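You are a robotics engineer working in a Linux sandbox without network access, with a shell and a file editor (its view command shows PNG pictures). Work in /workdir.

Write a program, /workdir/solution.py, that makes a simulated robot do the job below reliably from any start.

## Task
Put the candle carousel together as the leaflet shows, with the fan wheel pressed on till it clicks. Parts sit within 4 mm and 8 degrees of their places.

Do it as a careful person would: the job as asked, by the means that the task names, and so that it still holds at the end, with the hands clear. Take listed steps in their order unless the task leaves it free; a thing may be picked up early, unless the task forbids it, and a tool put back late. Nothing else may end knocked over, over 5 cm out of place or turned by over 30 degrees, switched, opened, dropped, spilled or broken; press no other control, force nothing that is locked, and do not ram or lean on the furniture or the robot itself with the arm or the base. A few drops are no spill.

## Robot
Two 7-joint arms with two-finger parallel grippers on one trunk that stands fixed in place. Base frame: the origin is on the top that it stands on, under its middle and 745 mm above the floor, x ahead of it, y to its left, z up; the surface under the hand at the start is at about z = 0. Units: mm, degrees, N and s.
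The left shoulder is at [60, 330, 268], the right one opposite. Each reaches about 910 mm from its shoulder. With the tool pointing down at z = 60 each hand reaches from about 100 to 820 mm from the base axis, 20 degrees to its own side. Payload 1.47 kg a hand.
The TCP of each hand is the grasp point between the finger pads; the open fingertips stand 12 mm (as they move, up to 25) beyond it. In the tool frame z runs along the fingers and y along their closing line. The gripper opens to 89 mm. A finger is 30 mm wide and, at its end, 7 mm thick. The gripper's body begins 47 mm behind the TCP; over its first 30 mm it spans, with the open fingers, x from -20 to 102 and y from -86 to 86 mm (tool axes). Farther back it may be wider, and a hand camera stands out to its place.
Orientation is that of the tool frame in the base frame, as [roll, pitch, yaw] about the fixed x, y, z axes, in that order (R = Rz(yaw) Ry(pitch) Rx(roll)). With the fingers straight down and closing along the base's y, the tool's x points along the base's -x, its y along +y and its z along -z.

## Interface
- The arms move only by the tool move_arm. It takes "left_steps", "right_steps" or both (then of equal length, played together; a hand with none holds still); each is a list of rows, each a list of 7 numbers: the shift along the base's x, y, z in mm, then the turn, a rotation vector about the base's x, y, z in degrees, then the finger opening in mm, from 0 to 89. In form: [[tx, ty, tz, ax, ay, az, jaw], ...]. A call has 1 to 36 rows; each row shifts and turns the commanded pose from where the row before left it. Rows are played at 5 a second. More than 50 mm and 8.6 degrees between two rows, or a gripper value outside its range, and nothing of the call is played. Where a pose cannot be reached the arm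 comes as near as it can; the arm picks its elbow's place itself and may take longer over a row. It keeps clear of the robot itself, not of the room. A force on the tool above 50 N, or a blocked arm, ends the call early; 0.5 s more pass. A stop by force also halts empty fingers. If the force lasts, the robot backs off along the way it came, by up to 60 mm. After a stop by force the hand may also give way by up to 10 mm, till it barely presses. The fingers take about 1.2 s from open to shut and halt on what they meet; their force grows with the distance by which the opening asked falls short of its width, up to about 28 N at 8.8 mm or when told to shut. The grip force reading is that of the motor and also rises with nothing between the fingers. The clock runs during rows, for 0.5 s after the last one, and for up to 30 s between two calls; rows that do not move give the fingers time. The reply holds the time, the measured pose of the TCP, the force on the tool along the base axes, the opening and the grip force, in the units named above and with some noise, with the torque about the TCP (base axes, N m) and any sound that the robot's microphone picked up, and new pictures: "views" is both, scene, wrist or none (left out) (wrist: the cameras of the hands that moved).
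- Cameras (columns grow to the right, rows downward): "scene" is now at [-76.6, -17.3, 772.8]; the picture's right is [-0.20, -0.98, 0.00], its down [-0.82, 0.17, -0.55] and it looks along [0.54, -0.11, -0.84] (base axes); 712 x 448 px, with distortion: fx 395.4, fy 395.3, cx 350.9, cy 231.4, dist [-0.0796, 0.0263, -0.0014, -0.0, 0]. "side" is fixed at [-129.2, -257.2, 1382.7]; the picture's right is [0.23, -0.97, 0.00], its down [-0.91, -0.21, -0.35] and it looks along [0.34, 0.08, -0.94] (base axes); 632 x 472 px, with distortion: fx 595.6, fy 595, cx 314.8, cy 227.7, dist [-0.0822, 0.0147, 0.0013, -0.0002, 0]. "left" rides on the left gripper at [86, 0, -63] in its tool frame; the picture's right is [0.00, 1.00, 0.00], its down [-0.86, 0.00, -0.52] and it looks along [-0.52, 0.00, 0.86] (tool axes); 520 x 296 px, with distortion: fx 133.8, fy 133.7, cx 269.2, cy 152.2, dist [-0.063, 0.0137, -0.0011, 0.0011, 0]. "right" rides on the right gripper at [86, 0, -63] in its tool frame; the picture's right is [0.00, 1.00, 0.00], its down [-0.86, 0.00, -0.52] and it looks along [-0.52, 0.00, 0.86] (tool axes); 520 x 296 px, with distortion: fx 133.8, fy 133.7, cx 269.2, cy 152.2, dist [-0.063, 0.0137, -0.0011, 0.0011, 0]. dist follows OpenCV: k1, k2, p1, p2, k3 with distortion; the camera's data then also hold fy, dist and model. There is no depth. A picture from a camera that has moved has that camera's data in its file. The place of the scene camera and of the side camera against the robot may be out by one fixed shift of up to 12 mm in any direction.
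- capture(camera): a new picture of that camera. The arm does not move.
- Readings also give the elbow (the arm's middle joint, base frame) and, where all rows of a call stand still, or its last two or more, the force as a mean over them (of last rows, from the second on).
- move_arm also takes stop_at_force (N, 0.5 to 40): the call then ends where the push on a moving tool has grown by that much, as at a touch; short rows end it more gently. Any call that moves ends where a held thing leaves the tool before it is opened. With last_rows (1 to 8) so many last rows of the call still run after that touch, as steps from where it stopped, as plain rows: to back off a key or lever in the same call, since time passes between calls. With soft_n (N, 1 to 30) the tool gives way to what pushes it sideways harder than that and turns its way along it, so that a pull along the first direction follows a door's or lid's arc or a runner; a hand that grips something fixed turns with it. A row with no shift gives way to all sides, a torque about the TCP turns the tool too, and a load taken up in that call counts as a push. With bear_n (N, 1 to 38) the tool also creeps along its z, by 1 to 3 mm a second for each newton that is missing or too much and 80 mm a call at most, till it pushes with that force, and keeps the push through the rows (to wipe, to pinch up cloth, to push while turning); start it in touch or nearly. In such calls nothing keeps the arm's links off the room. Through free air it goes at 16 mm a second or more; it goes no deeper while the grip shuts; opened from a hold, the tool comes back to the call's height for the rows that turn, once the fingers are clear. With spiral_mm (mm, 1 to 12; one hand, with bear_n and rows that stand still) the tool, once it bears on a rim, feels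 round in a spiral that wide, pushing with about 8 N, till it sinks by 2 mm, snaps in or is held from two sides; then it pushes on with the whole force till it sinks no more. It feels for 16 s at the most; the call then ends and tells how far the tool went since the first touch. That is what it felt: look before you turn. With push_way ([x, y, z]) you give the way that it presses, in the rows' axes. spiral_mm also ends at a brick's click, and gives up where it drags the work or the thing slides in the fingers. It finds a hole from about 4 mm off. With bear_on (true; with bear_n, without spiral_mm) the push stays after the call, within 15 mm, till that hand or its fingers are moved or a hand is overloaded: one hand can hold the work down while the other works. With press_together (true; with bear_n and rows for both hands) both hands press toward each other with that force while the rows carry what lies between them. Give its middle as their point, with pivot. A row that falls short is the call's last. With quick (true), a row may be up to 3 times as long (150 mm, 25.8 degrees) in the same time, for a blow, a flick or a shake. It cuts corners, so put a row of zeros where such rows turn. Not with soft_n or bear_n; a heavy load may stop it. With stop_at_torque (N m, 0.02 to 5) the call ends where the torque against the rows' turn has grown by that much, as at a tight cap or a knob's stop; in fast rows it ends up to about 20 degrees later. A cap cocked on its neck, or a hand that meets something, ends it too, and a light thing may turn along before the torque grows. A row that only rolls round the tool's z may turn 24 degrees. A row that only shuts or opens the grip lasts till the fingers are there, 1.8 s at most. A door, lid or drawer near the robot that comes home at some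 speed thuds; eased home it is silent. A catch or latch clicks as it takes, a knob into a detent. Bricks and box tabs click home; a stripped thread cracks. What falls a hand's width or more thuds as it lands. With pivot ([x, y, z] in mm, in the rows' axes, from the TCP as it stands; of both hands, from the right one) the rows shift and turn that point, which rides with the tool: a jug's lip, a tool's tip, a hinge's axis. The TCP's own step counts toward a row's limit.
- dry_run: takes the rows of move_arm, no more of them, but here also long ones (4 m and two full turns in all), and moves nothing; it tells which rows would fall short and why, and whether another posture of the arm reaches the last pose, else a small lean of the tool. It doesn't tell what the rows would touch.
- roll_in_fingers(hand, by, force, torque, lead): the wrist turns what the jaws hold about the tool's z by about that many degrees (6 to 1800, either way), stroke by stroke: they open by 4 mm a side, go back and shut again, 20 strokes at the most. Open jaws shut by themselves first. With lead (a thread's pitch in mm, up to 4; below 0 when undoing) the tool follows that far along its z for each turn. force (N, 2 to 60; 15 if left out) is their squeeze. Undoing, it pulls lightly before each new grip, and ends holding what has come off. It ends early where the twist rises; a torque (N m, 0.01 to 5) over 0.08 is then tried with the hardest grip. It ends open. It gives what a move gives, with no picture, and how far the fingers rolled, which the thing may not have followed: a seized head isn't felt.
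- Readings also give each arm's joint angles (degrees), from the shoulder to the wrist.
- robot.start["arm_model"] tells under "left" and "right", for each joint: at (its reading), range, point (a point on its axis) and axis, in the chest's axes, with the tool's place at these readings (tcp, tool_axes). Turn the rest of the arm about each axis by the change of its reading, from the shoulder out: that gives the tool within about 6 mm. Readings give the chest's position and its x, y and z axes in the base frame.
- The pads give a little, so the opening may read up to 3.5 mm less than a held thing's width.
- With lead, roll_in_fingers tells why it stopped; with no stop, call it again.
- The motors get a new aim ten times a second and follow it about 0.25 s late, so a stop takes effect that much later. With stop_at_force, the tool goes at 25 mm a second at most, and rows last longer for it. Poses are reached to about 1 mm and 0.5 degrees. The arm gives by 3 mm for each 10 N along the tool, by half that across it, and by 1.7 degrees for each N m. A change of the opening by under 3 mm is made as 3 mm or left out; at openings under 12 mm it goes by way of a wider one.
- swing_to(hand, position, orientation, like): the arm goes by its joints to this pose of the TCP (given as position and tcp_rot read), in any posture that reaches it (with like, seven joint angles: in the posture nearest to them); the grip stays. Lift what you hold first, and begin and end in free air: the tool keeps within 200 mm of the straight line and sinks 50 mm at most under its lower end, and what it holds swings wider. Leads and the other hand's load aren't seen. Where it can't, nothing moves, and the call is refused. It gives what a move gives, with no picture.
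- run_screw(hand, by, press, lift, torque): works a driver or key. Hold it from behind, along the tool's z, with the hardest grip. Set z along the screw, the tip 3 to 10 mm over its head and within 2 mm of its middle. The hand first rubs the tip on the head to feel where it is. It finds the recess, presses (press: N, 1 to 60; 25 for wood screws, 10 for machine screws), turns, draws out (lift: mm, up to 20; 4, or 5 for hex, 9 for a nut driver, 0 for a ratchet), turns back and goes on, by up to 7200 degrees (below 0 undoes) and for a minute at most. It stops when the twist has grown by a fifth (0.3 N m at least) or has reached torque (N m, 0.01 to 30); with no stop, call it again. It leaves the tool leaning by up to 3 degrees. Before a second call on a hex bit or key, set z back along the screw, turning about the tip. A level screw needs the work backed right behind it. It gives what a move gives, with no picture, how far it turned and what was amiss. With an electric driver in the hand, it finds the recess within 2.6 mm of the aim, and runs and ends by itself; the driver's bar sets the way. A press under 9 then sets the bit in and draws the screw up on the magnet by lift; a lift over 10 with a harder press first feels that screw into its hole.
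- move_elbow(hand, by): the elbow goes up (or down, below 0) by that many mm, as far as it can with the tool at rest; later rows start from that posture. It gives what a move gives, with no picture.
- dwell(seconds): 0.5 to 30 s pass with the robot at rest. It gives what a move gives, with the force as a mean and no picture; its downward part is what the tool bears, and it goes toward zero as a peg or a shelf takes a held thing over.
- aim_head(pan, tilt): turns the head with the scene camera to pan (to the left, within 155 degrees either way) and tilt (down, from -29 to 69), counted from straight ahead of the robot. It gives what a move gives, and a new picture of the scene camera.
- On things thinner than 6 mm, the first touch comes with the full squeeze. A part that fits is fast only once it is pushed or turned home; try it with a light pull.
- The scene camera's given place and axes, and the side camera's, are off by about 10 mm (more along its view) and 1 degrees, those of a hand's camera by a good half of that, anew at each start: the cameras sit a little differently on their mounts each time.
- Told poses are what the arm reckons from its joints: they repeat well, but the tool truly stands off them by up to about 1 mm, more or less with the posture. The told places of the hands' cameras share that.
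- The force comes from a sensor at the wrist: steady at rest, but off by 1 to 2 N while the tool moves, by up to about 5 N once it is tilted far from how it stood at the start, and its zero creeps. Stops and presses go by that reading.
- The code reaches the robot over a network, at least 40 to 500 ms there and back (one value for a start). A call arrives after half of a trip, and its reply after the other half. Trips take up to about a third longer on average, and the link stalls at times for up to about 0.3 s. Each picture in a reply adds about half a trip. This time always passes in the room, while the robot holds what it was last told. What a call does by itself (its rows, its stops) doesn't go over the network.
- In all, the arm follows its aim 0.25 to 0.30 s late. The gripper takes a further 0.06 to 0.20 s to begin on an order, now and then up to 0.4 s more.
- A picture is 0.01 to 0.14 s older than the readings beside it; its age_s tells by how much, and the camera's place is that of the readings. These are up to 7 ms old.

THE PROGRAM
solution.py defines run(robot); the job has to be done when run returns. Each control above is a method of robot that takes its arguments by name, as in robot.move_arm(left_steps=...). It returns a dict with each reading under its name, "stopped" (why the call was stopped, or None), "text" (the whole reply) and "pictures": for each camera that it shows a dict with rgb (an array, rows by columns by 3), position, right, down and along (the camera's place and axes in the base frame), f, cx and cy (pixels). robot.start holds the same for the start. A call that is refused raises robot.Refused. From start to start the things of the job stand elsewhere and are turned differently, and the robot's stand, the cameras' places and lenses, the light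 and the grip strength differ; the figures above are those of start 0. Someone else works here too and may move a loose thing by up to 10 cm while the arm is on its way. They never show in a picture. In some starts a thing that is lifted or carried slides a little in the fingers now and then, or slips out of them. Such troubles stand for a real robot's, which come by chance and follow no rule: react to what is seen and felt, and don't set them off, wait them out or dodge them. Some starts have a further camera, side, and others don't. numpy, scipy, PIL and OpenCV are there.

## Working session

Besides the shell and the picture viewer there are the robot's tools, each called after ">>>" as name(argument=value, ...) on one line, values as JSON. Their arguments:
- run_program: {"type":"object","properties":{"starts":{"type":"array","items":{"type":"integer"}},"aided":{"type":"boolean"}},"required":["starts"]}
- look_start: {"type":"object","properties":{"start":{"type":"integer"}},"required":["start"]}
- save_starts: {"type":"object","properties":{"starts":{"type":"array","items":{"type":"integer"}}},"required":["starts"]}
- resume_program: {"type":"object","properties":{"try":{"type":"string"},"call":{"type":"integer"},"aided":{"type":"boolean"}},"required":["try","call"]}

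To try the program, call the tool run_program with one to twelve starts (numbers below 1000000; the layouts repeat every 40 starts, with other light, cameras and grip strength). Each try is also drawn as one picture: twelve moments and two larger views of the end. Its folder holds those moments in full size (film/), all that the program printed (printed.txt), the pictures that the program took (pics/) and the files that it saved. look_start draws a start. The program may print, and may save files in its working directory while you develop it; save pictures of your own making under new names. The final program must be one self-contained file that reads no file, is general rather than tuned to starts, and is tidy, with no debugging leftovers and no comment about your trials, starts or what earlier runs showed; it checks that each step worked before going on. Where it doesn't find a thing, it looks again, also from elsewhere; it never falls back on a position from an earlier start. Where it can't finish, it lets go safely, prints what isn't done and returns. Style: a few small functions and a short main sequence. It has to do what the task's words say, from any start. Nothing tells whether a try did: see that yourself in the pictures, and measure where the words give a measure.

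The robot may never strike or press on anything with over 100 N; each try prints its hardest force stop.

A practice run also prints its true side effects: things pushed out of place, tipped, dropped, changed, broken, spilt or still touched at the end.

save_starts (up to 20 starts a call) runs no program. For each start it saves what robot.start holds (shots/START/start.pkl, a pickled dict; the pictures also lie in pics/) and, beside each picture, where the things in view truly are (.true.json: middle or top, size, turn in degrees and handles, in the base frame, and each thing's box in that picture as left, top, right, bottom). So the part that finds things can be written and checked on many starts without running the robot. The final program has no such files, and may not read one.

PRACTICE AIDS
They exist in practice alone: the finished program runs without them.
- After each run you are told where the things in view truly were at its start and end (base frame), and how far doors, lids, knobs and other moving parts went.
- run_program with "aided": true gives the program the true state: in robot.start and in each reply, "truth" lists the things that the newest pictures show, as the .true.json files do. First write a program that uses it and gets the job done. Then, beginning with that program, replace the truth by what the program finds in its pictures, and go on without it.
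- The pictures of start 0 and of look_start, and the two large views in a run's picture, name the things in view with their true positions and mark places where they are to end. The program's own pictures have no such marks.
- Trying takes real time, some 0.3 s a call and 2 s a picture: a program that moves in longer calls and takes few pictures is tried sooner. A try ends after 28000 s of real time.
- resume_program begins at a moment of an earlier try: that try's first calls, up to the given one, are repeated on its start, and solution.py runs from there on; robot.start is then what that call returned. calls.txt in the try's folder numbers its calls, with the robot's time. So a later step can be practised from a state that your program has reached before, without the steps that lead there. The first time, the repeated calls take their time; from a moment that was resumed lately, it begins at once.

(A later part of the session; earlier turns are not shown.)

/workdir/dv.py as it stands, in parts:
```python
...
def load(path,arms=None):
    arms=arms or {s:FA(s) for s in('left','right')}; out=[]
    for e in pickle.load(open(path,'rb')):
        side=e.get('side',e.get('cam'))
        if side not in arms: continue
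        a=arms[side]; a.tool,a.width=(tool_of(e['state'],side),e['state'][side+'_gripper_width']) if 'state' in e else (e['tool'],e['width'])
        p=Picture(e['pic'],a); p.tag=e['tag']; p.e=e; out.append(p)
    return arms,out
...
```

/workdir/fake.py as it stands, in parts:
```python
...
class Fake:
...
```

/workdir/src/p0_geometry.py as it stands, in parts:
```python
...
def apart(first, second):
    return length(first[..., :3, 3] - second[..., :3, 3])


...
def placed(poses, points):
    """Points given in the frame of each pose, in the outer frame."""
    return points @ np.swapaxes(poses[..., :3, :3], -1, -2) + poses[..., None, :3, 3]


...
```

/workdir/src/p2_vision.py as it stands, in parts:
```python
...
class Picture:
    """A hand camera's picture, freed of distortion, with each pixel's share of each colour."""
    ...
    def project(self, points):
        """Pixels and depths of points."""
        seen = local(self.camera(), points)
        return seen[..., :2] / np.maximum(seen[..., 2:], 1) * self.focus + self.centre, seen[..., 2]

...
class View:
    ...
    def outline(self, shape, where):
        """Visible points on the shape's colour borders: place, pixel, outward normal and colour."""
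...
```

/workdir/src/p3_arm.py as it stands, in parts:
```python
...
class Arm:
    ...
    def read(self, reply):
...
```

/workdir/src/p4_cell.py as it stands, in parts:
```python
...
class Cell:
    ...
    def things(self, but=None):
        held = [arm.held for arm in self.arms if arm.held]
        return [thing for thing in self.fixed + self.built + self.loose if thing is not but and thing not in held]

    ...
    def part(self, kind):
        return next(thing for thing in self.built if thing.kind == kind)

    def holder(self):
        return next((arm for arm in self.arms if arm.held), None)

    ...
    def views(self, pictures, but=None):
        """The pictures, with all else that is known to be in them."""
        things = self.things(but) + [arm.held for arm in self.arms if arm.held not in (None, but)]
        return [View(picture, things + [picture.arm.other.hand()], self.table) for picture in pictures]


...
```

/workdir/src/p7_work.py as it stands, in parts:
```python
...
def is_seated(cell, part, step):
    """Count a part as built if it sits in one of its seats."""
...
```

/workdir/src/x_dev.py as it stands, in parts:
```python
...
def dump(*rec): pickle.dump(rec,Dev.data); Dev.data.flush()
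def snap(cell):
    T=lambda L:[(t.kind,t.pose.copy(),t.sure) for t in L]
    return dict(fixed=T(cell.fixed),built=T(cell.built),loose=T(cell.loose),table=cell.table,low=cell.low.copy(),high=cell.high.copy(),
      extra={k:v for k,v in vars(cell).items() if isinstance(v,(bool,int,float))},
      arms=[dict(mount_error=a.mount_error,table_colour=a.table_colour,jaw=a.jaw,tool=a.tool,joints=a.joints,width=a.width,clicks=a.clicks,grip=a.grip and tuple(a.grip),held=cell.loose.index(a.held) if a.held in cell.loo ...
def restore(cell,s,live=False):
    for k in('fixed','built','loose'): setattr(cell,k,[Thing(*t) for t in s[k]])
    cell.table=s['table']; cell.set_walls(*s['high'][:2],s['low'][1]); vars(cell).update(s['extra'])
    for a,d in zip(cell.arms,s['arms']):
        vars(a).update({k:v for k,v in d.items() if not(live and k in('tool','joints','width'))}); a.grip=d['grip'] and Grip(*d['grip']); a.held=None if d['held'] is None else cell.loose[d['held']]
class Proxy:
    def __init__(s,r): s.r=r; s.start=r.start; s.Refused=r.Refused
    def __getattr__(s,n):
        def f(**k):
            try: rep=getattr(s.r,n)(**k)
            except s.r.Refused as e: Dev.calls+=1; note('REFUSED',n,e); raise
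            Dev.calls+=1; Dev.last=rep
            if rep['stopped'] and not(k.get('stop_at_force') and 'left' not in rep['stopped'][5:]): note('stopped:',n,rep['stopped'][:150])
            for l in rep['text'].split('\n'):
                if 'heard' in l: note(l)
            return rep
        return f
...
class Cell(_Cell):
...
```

```bash
cd /workdir; grep -v "fit measure_held" runs/017_start0/trace.txt | cut -c1-170 | head -190
```

```text
   0    0 survey 
   9    8   picture 1 L [ 259.9  -27.2  249.7 -179.9   -0.1  -89.9]
  11   10   picture 2 L [ 439.8  -28.   249.6 -179.9   -0.1  -89.9]
  13   13   picture 3 L [ 440.   151.   249.9 -179.9   -0.1  -89.9]
  15   14   picture 4 L [ 260.3  150.8  250.1 -180.     0.2  -90.2]
  17   16   picture 5 L [ 259.5  328.9  250.3 -179.9    0.2  -89.8]
  19   18   picture 6 L [ 440.1  329.   250.  -179.9    0.2  -89.9]
  23   22   picture 7 R [ 259.7 -142.5  249.9 -179.9   -0.1   90. ]
  25   24   picture 8 R [ 440.4 -142.9  249.8 -179.9   -0.1   90. ]
  27   26   picture 9 R [ 439.8 -320.6  250.  -179.9   -0.1   90. ]
  29   28   picture 10 R [ 259.7 -321.1  249.7 -179.9   -0.1   90. ]
  31   30   picture 11 R [ 260.  -498.9  250.1 -179.9   -0.1   90. ]
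  33   32   picture 12 R [ 440.1 -498.9  249.8 -179.9   -0.1   90. ]
  33   34   find_furniture base -> base[325.2 -65.8   0.    0.   -0.    0.7] s0.35
  33   34   calibrate L base[325.2 -65.8   0.    0.   -0.    0.7] s0.35
  38   40     picture 13 L [ 325.7  -65.7  105.2 -179.9    0.3 -100. ]
  42   45     picture 14 L [ 325.2  -65.8  105.2 -179.9   -0.2  -40.4]
  46   51     picture 15 L [325.1 -66.2 105.7 179.9   0.1  49.9]
  50   55     picture 16 L [285.6  -6.6 135.4 179.9 -24.8 -50. ]
  51   56     fit calibrate [-0.9 10.9  0.   0.  -0.   0. ] 0.71
  51   57     fit calibrate [-0.  -0.   0.   0.  -0.   0.2] 0.68
  51   57    -> base[324.3 -54.9   0.    0.   -0.    1.7] s0.68
  51   57   calibrate R base[325.2 -65.8   0.    0.   -0.    0.7] s0.35
  57   62     picture 17 R [325.2 -65.8 104.9 179.6   0.   99.9]
  61   67     picture 18 R [325.5 -65.7 105.5 179.7  -0.2  40.5]
  65   72     picture 19 R [325.3 -65.9 105.3 179.7  -0.2 -49.9]
  69   76     picture 20 R [ 285.3 -125.6  134.5 -179.9  -24.8   50.3]
  70   76     fit calibrate [-1.1 11.9 -0.  -0.  -0.   0. ] 0.76
  70   77     fit calibrate [-0.1  0.1 -0.  -0.  -0.   0.3] 0.73
  70   77    -> base[324.  -53.9  -0.   -0.   -0.    1.5] s0.73
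  70   79   find_furniture rack -> rack[ 405.7 -437.7   -0.     0.    -0.     0.8] s0.24
  70   80   find_furniture tray -> tray[400.8 191.7  -0.   -0.    0.   -0.2] s0.32
  70   83   find_furniture leaflet -> leaflet[ 551.8 -117.    -0.    -0.    -0.     0.3] s0.43
  70   83   find_parts 
  70  104     find robot[0. 0. 0. 0. 0. 0.] s1.00 rack[ 405.7 -437.7   -0.     0.    -0.     0.8] s0.24 tray[400.8 191.7  -0.   -0.    0.   -0.2] s0.32 leaflet[ 551.8 -11
  70  104 mount turntable
  70  104   locate turntable
  70  104     look_closer turntable[470.8 128.3   6.7  -0.1   0.3 179.7] s0.55
  75  117       picture 21 L [504.1 108.6 213.9 180.   30.  -29.5]
  78  120       picture 22 L [ 470.6  166.9  214.2 -179.9   29.9   90.6]
  78  121       find turntable robot[0. 0. 0. 0. 0. 0.] s1.00 rack[ 405.7 -437.7   -0.     0.    -0.     0.8] s0.24 tray[400.8 191.7  -0.   -0.    0.   -0.2] s0.32 leafle
  78  121       levelled turntable[470.5 128.6   7.3   0.2   0.2 180. ] s0.53 -> turntable[ 470.2  128.8    7.2    0.     0.  -180. ] s0.53
  78  121      -> turntable[ 470.2  128.8    7.2    0.     0.  -180. ] s0.53
  78  121    -> turntable[ 470.2  128.8    7.2    0.     0.  -180. ] s0.53
  78  121   is_seated turntable[ 470.2  128.8    7.2    0.     0.  -180. ] s0.53 turntable -> False
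  78  121   pick_up turntable[ 470.2  128.8    7.2    0.     0.  -180. ] s0.53 turntable
  78  121     plan_pick turntable[ 470.2  128.8    7.2    0.     0.  -180. ] s0.53 turntable -> cost 0.6 w8 tip[  0.  -0. 108.] z[ 0. -0. -1.] lean 0 L
  78  122     take L turntable[ 470.2  128.8    7.2    0.     0.  -180. ] s0.53 cost 0.6 w8 tip[  0.  -0. 108.] z[ 0. -0. -1.] lean 0
  81  125       picture 23 L [ 470.1  128.7  220.7 -179.8    0.1  -29.9]
  81  125       fit take [ 0.8 -0.3 -0.   0.1  0.  -0.1] 0.48
  86  129       hold L w8.0 [  0.8  -0.3  -0.    0.1  -0.1 119.9]
  87  131   hover L turntable
  91  135     picture 24 L [325.8 -53.8 167.7 179.9  -0.1 -27.8]
  91  135     hold L w8.0 [-0.5 -0.9 -0.2 -0.3  0.1  0. ]
  91  135     measure_held L -> 0.46
  91  135     carousel by base [ 0.2  0.2 -0.1]
  91  135    -> [324.5 -54.8   4.5   0.    0.  -58.4]
  91  135   insert L turntable [324.5 -54.8   4.5   0.    0.  -58.4]
  96  139     stopped: move_arm stopped in row 15 (left hand): the force on the tool changed by as much as was asked; the commanded pose now lies on the row's line, as fa
  97  140     lower L [324.5 -54.8   4.5   0.    0.  -58.4] -> -0.12
 101  144   picture 25 L [324.7 -54.2 218.5 179.9  -0.1 -28.3]
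 101  144   fit mount [ 0.1 -0.5 -0.1 -0.   0.4 -0.1] 0.44
 101  144   is_seated turntable[324.2 -55.3   4.4  -0.3   0.2 -58.5] s0.53 turntable -> True
 101  144 mount fir
 101  144   locate fir
 101  144     look_closer fir[ 260.4   91.9   -0.3   -0.5    0.6 -173.8] s0.78
 106  147       picture 26 L [257.3  93.1 117.8 179.9  30.3 -35.3]
 110  150       picture 27 L [ 262.4   94.2  117.2 -179.7   30.1 -135.2]
 110  150       levelled fir[ 260.4   91.2   -0.1    0.7    1.1 -171.5] s0.79 -> fir[ 259.6   91.5    0.     0.     0.  -169.1] s0.79
 110  150      -> fir[ 259.6   91.5    0.     0.     0.  -169.1] s0.79
 110  150    -> fir[ 259.6   91.5    0.     0.     0.  -169.1] s0.79
 110  150   is_seated fir[ 259.6   91.5    0.     0.     0.  -169.1] s0.79 fir -> False
 110  150   pick_up fir[ 259.6   91.5    0.     0.     0.  -169.1] s0.79 fir
 110  153     plan_pick fir[ 259.6   91.5    0.     0.     0.  -169.1] s0.79 fir -> cost 2.1 w22 tip[ 2.3 -0.  22.7] z[-0.3 -0.  -0.9] lean 20 L
 110  153     take L fir[ 259.6   91.5    0.     0.     0.  -169.1] s0.79 cost 2.1 w22 tip[ 2.3 -0.  22.7] z[-0.3 -0.  -0.9] lean 20
 115  157       picture 28 L [ 229.8   76.4  108.5  180.    20.1 -154. ]
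 115  157       fit take [ 0.  -0.3  0.  -0.  -0.   0.2] 0.42
 120  161       hold L w21.7 [ 0.  -0.3  0.  -0.  -0.  15.2]
 121  163   hover L fir
 126  168     picture 29 L [ 344.9  -88.8   97.3 -179.8   19.8  -58.2]
 126  168     hold L w21.7 [ 0.1 -0.2 -0.  -0.   0.  -0. ]
 126  168     measure_held L -> 0.24
 126  168     carousel by turntable [-0.1  0.  -0.3]
 126  168    -> [340.2 -80.8  25.    0.    0.  -58.7]
 126  168   insert L fir [340.2 -80.8  25.    0.    0.  -58.7]
 131  172     stopped: move_arm stopped in row 8 (left hand): the force on the tool changed by as much as was asked; the commanded pose now lies on the row's line, as far
 132  173     lower L [340.2 -80.8  25.    0.    0.  -58.7] -> 5.30
 132  173     hold L w21.7 [0.  0.  2.7 0.  0.  0. ]
 134  174     picture 30 L [ 344.4  -89.6   83.9 -179.8   19.9  -58.7]
 134  174     hold L w21.7 [ 1.1  0.3 -0.1 -0.   0.  -0. ]
 134  174     measure_held L -> 0.18
 134  174     carousel by turntable [-0.4  0.2 -2. ]
 139  178     stopped: move_arm stopped in row 5 (left hand): the force on the tool changed by as much as was asked; the commanded pose now lies on the row's line, as far
 140  179     lower L [338.9 -81.1  25.    0.    0.  -60.8] -> 8.94
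 140  179     hold L w21.7 [ 0.   0.  -0.9  0.   0.   0. ]
 146  184     stopped: move_arm stopped in row 11 (left hand): the force on the tool changed by as much as was asked; the commanded pose now lies on the row's line, as fa
 147  185     lower L [338.9 -81.1  25.    0.    0.  -60.8] -> 0.75
 151  188   picture 31 L [ 353.8 -109.3  133.5 -179.4   19.6  -60.3]
 151  188   fit mount [-1.1 -1.4 -0.1  0.3 -0.3  0. ] 0.46
 151  188   is_seated fir[339.3 -82.   24.9   0.5   0.1 -58.7] s0.79 fir -> True
 151  188 mount snowman
 151  188   locate snowman
 151  188     look_closer snowman[366.2 317.7   1.7  -0.5  -0.7 126.1] s0.67
 157  193       picture 32 L [361.6 313.8 115.  180.   29.9  35.7]
 161  196       picture 33 L [365.4 323.2 114.6 179.9  30.1 -83.7]
 161  197       find snowman robot[0. 0. 0. 0. 0. 0.] s1.00 rack[ 405.7 -437.7   -0.     0.    -0.     0.8] s0.24 tray[400.8 191.7  -0.   -0.    0.   -0.2] s0.32 leaflet[
 161  197       levelled snowman[365.1 317.2   0.2   0.9  -0.1 127.6] s0.47 -> snowman[365.6 317.6   0.2   0.   -0.  129.9] s0.47
 161  197      -> snowman[365.6 317.6   0.2   0.   -0.  129.9] s0.47
 161  197    -> snowman[365.6 317.6   0.2   0.   -0.  129.9] s0.47
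 161  197   is_seated snowman[365.6 317.6   0.2   0.   -0.  129.9] s0.47 snowman -> False
 161  197   pick_up snowman[365.6 317.6   0.2   0.   -0.  129.9] s0.47 snowman
 161  201     plan_pick snowman[365.6 317.6   0.2   0.   -0.  129.9] s0.47 snowman -> cost 1.5 w18 tip[-4.5 -0.  30.2] z[-0.5 -0.  -0.9] lean 30 L
 161  201     take L snowman[365.6 317.6   0.2   0.   -0.  129.9] s0.47 cost 1.5 w18 tip[-4.5 -0.  30.2] z[-0.5 -0.  -0.9] lean 30
 167  207       picture 34 L [370.2 353.4 102.1 179.9  30.   82.3]
 167  207       fit take [-0.3 -0.1  0.  -0.   0.  -0.1] 0.45
 171  210       hold L w17.1 [ -0.3  -0.1   0.   -0.    0.  -47.6]
 172  212   hover L snowman
 176  218     picture 35 L [ 343.3  -22.9  102.9 -179.5   30.2   59.5]
 176  218     hold L w17.1 [ 0.7 -1.9  0.1  0.   0.1 -0. ]
 176  218     measure_held L -> 0.32
 176  218     carousel by turntable [-0.7 -1.4 -2. ]
 176  218    -> [339.8 -30.3  25.   -0.   -0.   57.2]
 176  218   insert L snowman [339.8 -30.3  25.   -0.   -0.   57.2]
 181  224     stopped: move_arm stopped in row 7 (left hand): the force on the tool changed by as much as was asked; the commanded pose now lies on the row's line, as far
 182  225     lower L [339.8 -30.3  25.   -0.   -0.   57.2] -> 5.14
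 182  225     hold L w17.1 [0.  0.  2.9 0.  0.  0. ]
 184  227     picture 36 L [ 343.2  -22.6   89.1 -179.4   29.7   57.3]
 184  227     hold L w17.1 [ -4.   -6.6  -2.9 -20.1  13.4   0.2]
 184  227     measure_held L -> 0.28
 184  227     carousel by turntable [0.1 0.2 0.7]
 187  231     stopped: move_arm stopped in row 11 (left hand): the force on the tool changed by as much as was asked; the commanded pose now lies on the row's line, as fa
 188  232     lower L [339.6 -29.8  25.   -0.   -0.   57.9] -> -0.03
 192  236   picture 37 L [ 344.   -20.5  140.  -179.9    5.9   58.1]
 192  236   fit mount [ 0.7  2.  -0.   0.2 -0.1 -0. ] 0.22
 192  236 mount snowman
 192  236   locate snowman
 192  236     look_closer snowman[340.6 -28.2  25.    0.   -0.2  57.2] s0.47
 197  240       picture 38 L [335.  -30.2 138.6 180.   30.3  26.3]
 202  245       picture 39 L [ 314.1  -41.1  171.6 -179.9   29.8 -153.9]
 202  246       find snowman robot[0. 0. 0. 0. 0. 0.] s1.00 rack[ 405.7 -437.7   -0.     0.    -0.     0.8] s0.24 tray[400.8 191.7  -0.   -0.    0.   -0.2] s0.32 leaflet[
 202  246       levelled snowman[ 346.4  -15.9   33.9  -31.6   18.1 -179.9] s0.38 -> snowman[ 346.4  -15.9   33.9  -31.6   18.1 -179.9] s0.38
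 202  246      -> snowman[ 346.4  -15.9   33.9  -31.6   18.1 -179.9] s0.38
 202  246    -> snowman[ 346.4  -15.9   33.9  -31.6   18.1 -179.9] s0.38
 202  246   is_seated snowman[ 346.4  -15.9   33.9  -31.6   18.1 -179.9] s0.38 snowman -> False
 202  246   pick_up snowman[ 346.4  -15.9   33.9  -31.6   18.1 -179.9] s0.38 snowman
 202  271     plan_pick snowman[ 346.4  -15.9   33.9  -31.6   18.1 -179.9] s0.38 snowman -> cost 3.6 w18 tip[-3.6 -0.  30.2] z[-0.9 -0.  -0.5] lean 24 R
 205  281     take R snowman[ 346.4  -15.9   33.9  -31.6   18.1 -179.9] s0.38 cost 3.6 w18 tip[-3.6 -0.  30.2] z[-0.9 -0.  -0.5] lean 24
 210  285       picture 40 R [ 351.4   -5.7  125.9 -179.9   24.1   63.3]
 210  285       fit take [-0.5  1.  -0.  -0.  -0.  -2.2] 0.51
 215  288       hold R w22.0 [  -0.5    1.    -0.    33.5   63.7 -100.6]
 216  290   hover R snowman
 216  290   hand_over R snowman
 216  299     !! hand_over the other hand cannot take the snowman
 216  299   !! mount the other hand cannot take the snowman
 216  299 put_down R
 222  312 mount snowman
 222  312   locate snowman
 222  312     look_closer snowman[484.7 -75.9  13.5  98.1 -81.8 -27. ] s0.38
 228  317       picture 41 R [ 471.1 -106.2   98.5 -179.9   30.4   42.3]
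 232  319       picture 42 R [474.5 -96.1  98.4 179.8  29.8 -78. ]
 232  319       levelled snowman[480.2 -74.7  15.7 128.3 -78.5 -52.1] s0.64 -> snowman[480.2 -74.7  15.7 128.3 -78.5 -52.1] s0.64
 232  319      -> snowman[480.2 -74.7  15.7 128.3 -78.5 -52.1] s0.64
 232  319    -> snowman[480.2 -74.7  15.7 128.3 -78.5 -52.1] s0.64
 232  319   is_seated snowman[480.2 -74.7  15.7 128.3 -78.5 -52.1] s0.64 snowman -> False
 232  319   pick_up snowman[480.2 -74.7  15.7 128.3 -78.5 -52.1] s0.64 snowman
 232  386     plan_pick snowman[480.2 -74.7  15.7 128.3 -78.5 -52.1] s0.64 snowman -> cost 4.4 w25 tip[ 9. -0.  9.] z[ 1. -0. -0.] lean 7 L
 235  397     take L snowman[480.2 -74.7  15.7 128.3 -78.5 -52.1] s0.64 cost 4.4 w25 tip[ 9. -0.  9.] z[ 1. -0. -0.] lean 7
 240  400       picture 43 L [ 477.1  -91.8   82.7 -179.9    7.  -104.2]
 240  400       fit take [ 0.2 -1.  -0.  -0.   0.  -0.1] 0.55
 245  404       hold L w24.1 [  0.2  -1.   -0.   42.2 164.3  21. ]
 246  406   hover L snowman
 246  406   hand_over L snowman
 250  418     picture 44 L [ 466.3    7.7  203.3 -152.1  -30.6 -120. ]
 250  418     hold L w24.1 [ 0.4 -1.7 -0.2 -0.1 -0.  -0.1]
 250  418     measure_held L -> 0.48
 250  418     take R snowman[473.7   2.  186.2  38.2  49.4 -73.9] s0.64 cost 1.8 w18 tip[-9.6 -0.  34.3] z[-0.6 -0.  -0.8] lean 49
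 255  424       picture 45 R [ 470.   -80.2  253.8 -130.3    0.9   17.5]
 255  424       fit take [ 0.5 -0.1 -1.  -1.1  0.2 -0.7] 0.52
 260  429       hold R w17.5 [  0.5  -0.1  -1.  -39.7 -66.3  46.2]
 264  434 mount snowman
 264  434   hover R snowman
 269  440     picture 46 R [ 343.   -24.   104.8 -179.5   40.1   58.3]
 269  440     hold R w17.1 [ 0.8 -0.  -0.4 -0.   0.  -0. ]
 269  440     measure_held R -> 0.33
 269  440     carousel by turntable [0.  0.6 2. ]
 269  440    -> [338.7 -28.7  25.   -0.   -0.   59.9]
 269  440   insert R snowman [338.7 -28.7  25.   -0.   -0.   59.9]
 273  444     lower R [338.7 -28.7  25.   -0.   -0.   59.9] -> 8.51
 273  444     hold R w17.1 [ 0.   0.  -0.5  0.   0.   0. ]
 275  445     picture 47 R [ 341.6  -23.7   90.8 -179.5   40.    60.2]
```

View /workdir/runs/017_start1/film.png

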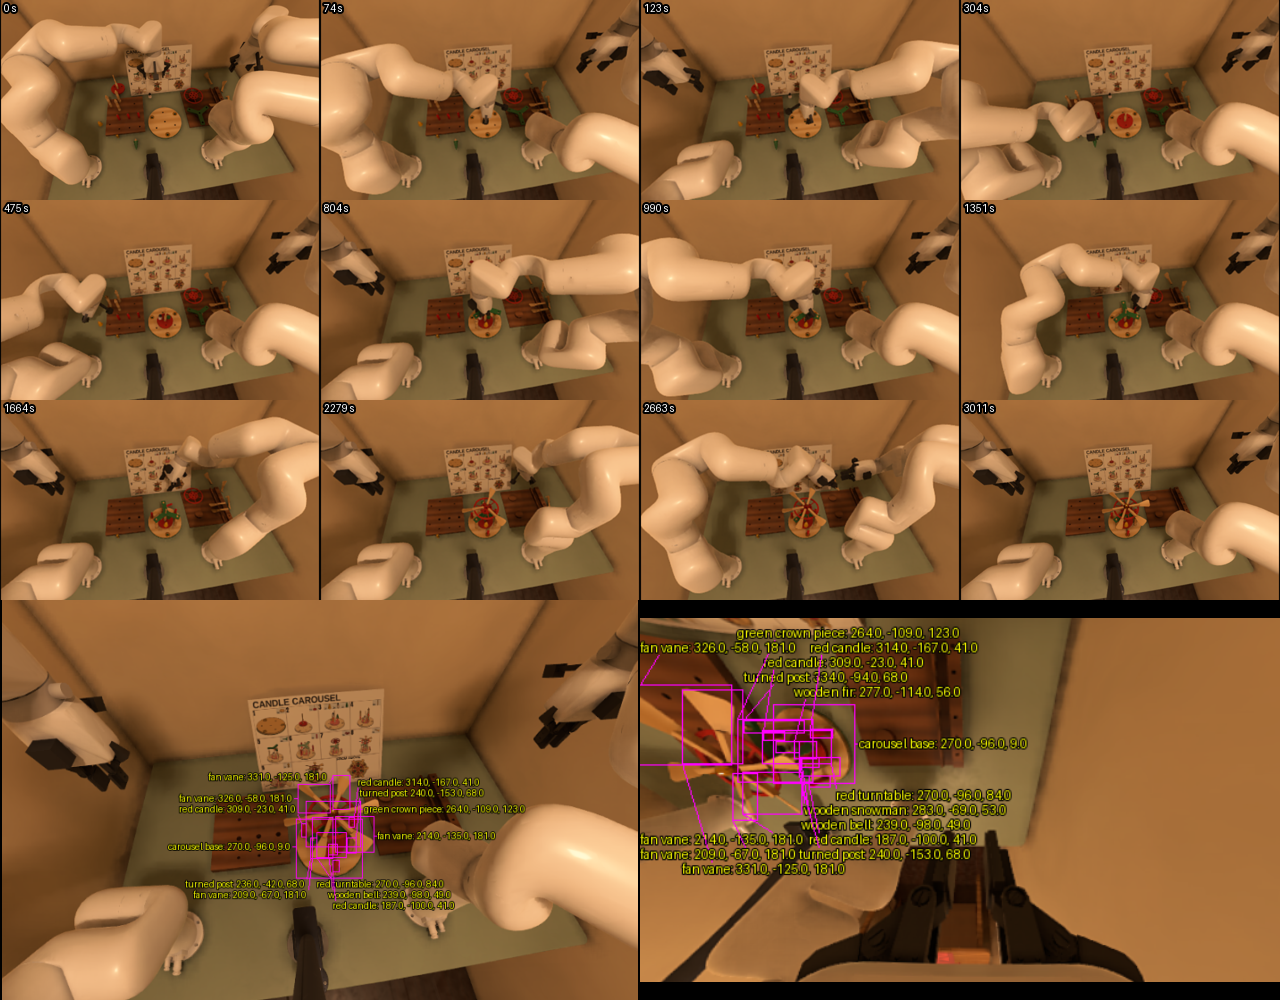

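```bash
cd /workdir && cat > tr.sh <<'E'
#!/bin/bash
# compact trace
grep -vE "fit measure_held|stopped: move_arm stopped in row [0-9]+ \((left|right) hand\): the force on the tool changed|levelled|find [a-z]* ?robot|  locate|pick_up|  take |look_closer|is_seated.*False|^ *[0-9]+ +[0-9]+     -> " runs/$1/trace.txt | sed -E 's/ +/ /g; s/\[ /[/g; s/plan_pick [a-z]+\[[^]]*\] s[0-9.]+ [a-z]+/plan/; s/lower ([LR]) \[[^]]*\]/lower/' | cut -c1-130
E
chmod +x tr.sh; ./tr.sh 017_start0 | awk '$1>275' | grep -v picture | head -150
```

```text
 281 450 lower -> 7.23
 281 450 hold R w17.1 [0. 0. 0.8 0. 0. 0. ]
 288 456 lower -> 8.01
 288 456 hold R w17.1 [0. 0. -0. 0. 0. 0.]
 295 462 lower -> 7.71
 295 462 hold R w17.1 [0. 0. 0.3 0. 0. 0. ]
 300 466 lower -> 8.48
 300 466 hold R w17.1 [0. 0. -0.5 0. 0. 0. ]
 307 471 lower -> 7.95
 307 471 hold R w17.1 [0. 0. 0.1 0. 0. 0. ]
 314 476 lower -> 8.15
 314 476 hold R w17.1 [0. 0. -0.2 0. 0. 0. ]
 321 481 lower -> 7.93
 321 481 hold R w17.1 [0. 0. 0.1 0. 0. 0. ]
 323 483 hold R w17.1 [-0. 0.2 -0.3 -0. -0. -0. ]
 323 483 measure_held R -> 0.32
 323 483 carousel by turntable [0.1 0.3 -0.3]
 329 488 lower -> 6.82
 329 488 hold R w17.1 [0. 0. 1.2 0. 0. 0. ]
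 336 494 lower -> 1.55
 340 497 fit mount [0.6 1.3 -0.2 -0.4 0.3 -0. ] 0.41
 340 497 is_seated snowman[339.2 -27.6 24.8 0. 0.5 59.9] s0.64 snowman -> True
 340 497 mount bell
 380 537 find_parts 
 409 592 find_parts 
 409 610 !! locate no bell is to be seen
 409 610 !! mount no bell is to be seen
 409 610 mount bell
 439 646 find_parts 
 478 707 find_parts 
 487 739 -> bell[254.9 137. -0.2 0. -0. -20.2] s0.65
 487 739 -> bell[254.9 137. -0.2 0. -0. -20.2] s0.65
 487 746 plan -> cost 3.1 w19 tip[2.3 -0. 18.7] z[-0.3 -0. -0.9] lean 20 L
 492 752 fit take [0.4 -0.6 0. -0. -0. -0.2] 0.46
 497 756 hold L w19.2 [0.4 -0.6 0. 0. -0. -152.5]
 498 758 hover L bell
 502 762 hold L w19.2 [0.8 -1.3 0.1 -0. -0. 0. ]
 502 762 measure_held L -> 0.22
 502 762 carousel by turntable [1.9 -0.4 -0.5]
 502 762 -> [295.1 -54.9 25. -0. 0. -165.7]
 502 762 insert L bell [295.1 -54.9 25. -0. 0. -165.7]
 508 769 lower -> 0.29
 512 773 fit mount [-1. 0.5 0. 0. 0. 0. ] 0.42
 512 773 is_seated bell[294.1 -54.4 25. -0. -0. -165.7] s0.65 bell -> True
 512 773 mount post
 521 782 -> post[469.2 278.8 7.4 -0. 0. 133.8] s0.58
 521 782 -> post[469.2 278.8 7.4 -0. 0. 133.8] s0.58
 521 784 plan -> cost 0.5 w18 tip[-1.9 -0. 95.2] z[-0.2 -0. -1. ] lean 10 L
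 524 787 fit take [0.8 -0.3 0. 0. 0. 0. ] 0.49
 529 791 hold L w17.5 [0.8 -0.3 0. 0. 0. -51.3]
 530 793 hover L post
 534 799 hold L w17.5 [0.7 -1.3 -0. -0. -0.1 0. ]
 534 799 measure_held L -> 0.26
 534 799 carousel by base [-1.8 0.6 0.3]
 534 799 -> [387.8 -52.5 4.5 0. -0. -28.1]
 534 799 insert L post [387.8 -52.5 4.5 0. -0. -28.1]
 540 806 lower -> 0.33
 544 810 fit mount [0.1 -0.2 -0. 0. -0.1 0. ] 0.27
 544 810 is_seated post[388.1 -52.7 4.5 0.1 -0.1 -28.1] s0.58 post -> True
 544 810 mount post
 549 815 -> post[435.5 223.5 8.2 0. -0. -108.2] s0.64
 549 815 -> post[435.5 223.5 8.2 0. -0. -108.2] s0.64
 549 816 plan -> cost 0.4 w18 tip[-1.9 -0. 95.2] z[-0.2 -0. -1. ] lean 10 L
 552 820 fit take [-0.5 0.3 -0. 0. -0. 0.1] 0.40
 557 824 hold L w17.5 [-0.5 0.3 -0. 0. -0. 98. ]
 558 827 hover L post
 562 833 hold L w17.5 [0.9 -1. -0.1 -0. -0.1 0. ]
 562 833 measure_held L -> 0.23
 562 833 carousel by base [1. 0.5 -0.6]
 562 833 -> [294.1 -110.2 4.5 0. 0. -88.8]
 562 833 insert L post [294.1 -110.2 4.5 0. 0. -88.8]
 568 838 lower -> 0.64
 572 843 fit mount [0.1 -0.1 -0. -0.1 0. -0. ] 0.21
 572 843 mount post
 579 850 -> post[500.5 223.8 7.8 0. 0. -169.9] s0.66
 579 850 -> post[500.5 223.8 7.8 0. 0. -169.9] s0.66
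 579 851 plan -> cost 0.5 w18 tip[-1.9 -0. 95.2] z[-0.2 -0. -1. ] lean 10 L
 582 854 fit take [-0.4 -0.1 -0. 0. 0. -0.1] 0.43
 587 858 hold L w17.5 [-0.4 -0.1 -0. 0. -0. 157.4]
 588 860 hover L post
 592 865 hold L w17.5 [0. -0.3 0. 0. 0.1 0. ]
 592 865 measure_held L -> 0.22
 592 865 carousel by base [-0.4 -1.7 1. ]
 592 865 -> [290.2 -1.7 4.5 -0. -0. 92.3]
 592 865 insert L post [290.2 -1.7 4.5 -0. -0. 92.3]
 598 873 lower -> 13.91
 598 873 hold L w17.1 [0. 0. -0.4 0. 0. 0. ]
 600 875 hold L w17.1 [0.5 -0.9 0.1 -0. 0.1 0. ]
 600 875 measure_held L -> 0.26
 600 875 carousel by base [0.2 0.4 -0. ]
 606 881 lower -> 13.70
 606 881 hold L w17.1 [0. 0. -0.2 0. 0. 0. ]
 613 888 lower -> 0.40
 617 893 fit mount [0.5 0.2 -0. 0. -0.1 0. ] 0.25
 617 893 mount post
 626 902 -> post[293.9 -110.6 5.3 0. -0. -77.2] s0.46
 626 902 -> post[293.9 -110.6 5.3 0. -0. -77.2] s0.46
 626 902 is_seated post[293.9 -110.6 5.3 0. -0. -77.2] s0.46 post -> True
 626 902 mount post
 637 912 -> post[291.1 -0.1 4.9 0. -0. -175.7] s0.48
 637 912 -> post[291.1 -0.1 4.9 0. -0. -175.7] s0.48
 637 912 is_seated post[291.1 -0.1 4.9 0. -0. -175.7] s0.48 post -> True
 637 912 mount crown
 643 918 -> crown[333.9 -254.3 36.4 0. 0. -59.4] s0.85
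 643 918 -> crown[333.9 -254.3 36.4 0. 0. -59.4] s0.85
 643 919 plan -> cost 1.9 w24 tip[40. 0. -8.] z[0. 0. -1.] lean 0 R
 647 923 fit take [0.3 -0.1 0.3 0.1 0. 0.1] 0.65
 652 925 hold R w24.1 [-0. 23.8 0.3 0.1 -0. 120.1]
 653 927 hover R crown
 657 932 hold R w24.1 [-0.2 -1.1 0.3 0.4 -0. -0. ]
 657 932 measure_held R -> 0.56
 657 932 carousel by base [-0.6 1.4 -0.5]
 657 932 -> [324. -54. 128. 0. 0. -118.2]
 657 932 insert R crown [324. -54. 128. 0. 0. -118.2]
 663 940 lower -> 1.30
 667 943 fit mount [0.2 0.1 0.3 0.3 0.1 -0.2] 0.57
 667 943 mount crown
 674 949 -> crown[324.5 -53.7 128.2 0. 0. -118.4] s0.75
 674 949 -> crown[324.5 -53.7 128.2 0. 0. -118.4] s0.75
 674 950 plan -> cost 1.4 w24 tip[35. 0. -8.] z[0. 0. -1.] lean 0 L
 680 954 fit take [-0.2 -1.7 0.1 -0.1 -0. -0.2] 0.47
 685 957 hold L w24.1 [-0.8 22.2 0.1 -0. -0.1 -120.2]
 686 959 hover L crown
 690 962 hold L w24.1 [-0.5 0. -0.1 -0.3 0.1 -0.2]
 690 962 measure_held L -> 0.47
 690 962 carousel by base [0.4 -1. 0.1]
 690 962 -> [324.4 -55. 128. -0. -0. 121.9]
 690 962 insert L crown [324.4 -55. 128. -0. -0. 121.9]
 696 970 lower -> 0.29
 700 974 fit mount [0.6 -0.4 0.2 -0.6 0.5 -0. ] 0.48
 700 974 mount crown
 707 981 -> crown[324.7 -55.3 128.1 -0. 0. 122.3] s0.59
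 707 981 -> crown[324.7 -55.3 128.1 -0. 0. 122.3] s0.59
 707 982 plan -> cost 1.4 w24 tip[35. 0. -8.] z[0. 0. -1.] lean 0 L
 710 986 fit take [-0. -0.1 0.1 -0. 0. -0.6] 0.47
 715 989 hold L w24.1 [-0. -0.1 0.1 -0. 0. -0.6]
 716 991 hover L crown
 720 995 hold L w24.1 [-0.6 -0. 0.3 -0.4 0. -0.2]
 720 995 measure_held L -> 0.48
 720 995 carousel by base [-0.1 0. -0.1]
 720 995 -> [324.3 -55. 128. -0. -0. 121.8]
 720 995 insert L crown [324.3 -55. 128. -0. -0. 121.8]
 726 1004 lower -> 0.56
 730 1007 fit mount [0.1 -0.7 0.3 -0.5 0.4 0. ] 0.49
 730 1007 mount crown
 737 1014 -> crown[324.3 -55.3 128. 0. 0. 121.6] s0.61
 737 1014 -> crown[324.3 -55.3 128. 0. 0. 121.6] s0.61
 737 1015 plan -> cost 1.4 w24 tip[35. 0. -8.] z[0. 0. -1.] lean 0 L
 740 1018 fit take [0.2 -0.2 0.1 -0.1 0. 0.1] 0.48
 745 1022 hold L w24.1 [0.2 -0.2 0.1 -0.1 0. 0.1]
```

```bash
cd /workdir && cat > rv.py <<'E'
# offline view of a development run
from fake import *
_src=open('/workdir/src/x_dev.py').read(); exec(_src[_src.index('def snap'):_src.index('class Proxy')])
class Run:
    def __init__(s,name):
        s.name=name; s.n=int(name.split('start')[1]); s.pics={}; s.states=[]; f=open(f'/workdir/runs/{name}/data.pkl','rb')
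        try:
            while 1:
                r=pickle.load(f)
                if r[0]=='pic': s.pics[r[1]]=r
                else: s.states.append(r)
        except (EOFError,pickle.UnpicklingError): pass
        s.robot=Fake(s.n%40)
    def cell(s,st): c=Cell(s.robot); restore(c,st); return c
    def state(s,call,name=None): return s.cell([r for r in s.states if r[2]==call and name in(None,r[1])][0][4])
    def pic(s,k,cell=None):
        _,_,call,side,d,png,st,truth=s.pics[k]; c=s.cell(st); a=c.arms[side=='right']
        p=Picture(dict(d,rgb=cv2.imdecode(png,1)),a); p.truth=truth; p.n=k
        if cell: p.arm=cell.arms[side=='right']
        return c,p
def draw(c,p,things,size=400,pad=12,box=None,lines=True,gain=None,views=None):
    px=np.concatenate([p.project(placed(t.pose,t.shape.corners))[0] for t in things]) if box is None else np.array(box)
    lo=np.maximum(px.min(0)-pad,0).astype(int); hi=np.minimum(px.max(0)+pad,p.size).astype(int)
    if (hi-lo).min()<5: return np.zeros((10,10,3),np.uint8)
    sc=size/(hi-lo).max(); im=p.rgb[lo[1]:hi[1],lo[0]:hi[0],::-1].astype(float); gain=gain or 235/np.percentile(im,99.5)
    im=cv2.resize((255*(im*gain/255).clip(0,1)**.8).astype(np.uint8),None,fx=sc,fy=sc,interpolation=cv2.INTER_CUBIC)
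    for t in things if lines else ():
        own=[x for x in c.things()+[a.held for a in c.arms if a.held] if x.kind==t.kind and apart(x.pose,t.pose)<15]
        o=c.views([p],t if t in own or not own else own[0])[0].outline(t.shape,t.pose)
        if o is None: continue
        for uv in o[1]: cv2.circle(im,tuple(((uv-lo+.5)*sc-.5).round().astype(int).tolist()),0 if sc<4.5 else 1,(255,255,0),-1)
    im=im[::-1,::-1].copy(); cv2.putText(im,str(p.n),(3,14),0,.5,(255,255,255)); return im
def tile(ims,cols,out='/workdir/v/m.png'):
    h=max(i.shape[0] for i in ims);w=max(i.shape[1] for i in ims)
    rows=-(-len(ims)//cols);M=np.zeros((rows*h,cols*w,3),np.uint8)
    for k,i in enumerate(ims): M[k//cols*h:k//cols*h+i.shape[0],k%cols*w:k%cols*w+i.shape[1]]=i
    cv2.imwrite(out,M)
E
grep -B0 -A1 "  hover" runs/017_start0/trace.txt | grep picture | awk '{print $4}' | tr '\n' ' '; cat > t.py <<'E'
from rv import *
R=Run('017_start0'); ims=[]
for k in (29,35,36,46):
    c,p=R.pic(k); ims.append(draw(c,p,[c.holder().held,c.part('turntable')],520,box=[(215,75),(325,200)],pad=0))
    ims.append(draw(c,p,[],520,box=[(215,75),(325,200)],pad=0))
tile(ims,4)
E
python t.py
```

```text
24 29 35 46 105 110 115 120 130 135 140 145 150 155 160 165 170 175 180 185 190 195 200 205 210 215 220 225 230 235 240 245 250 255 260 265 272 279 285 305 
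```

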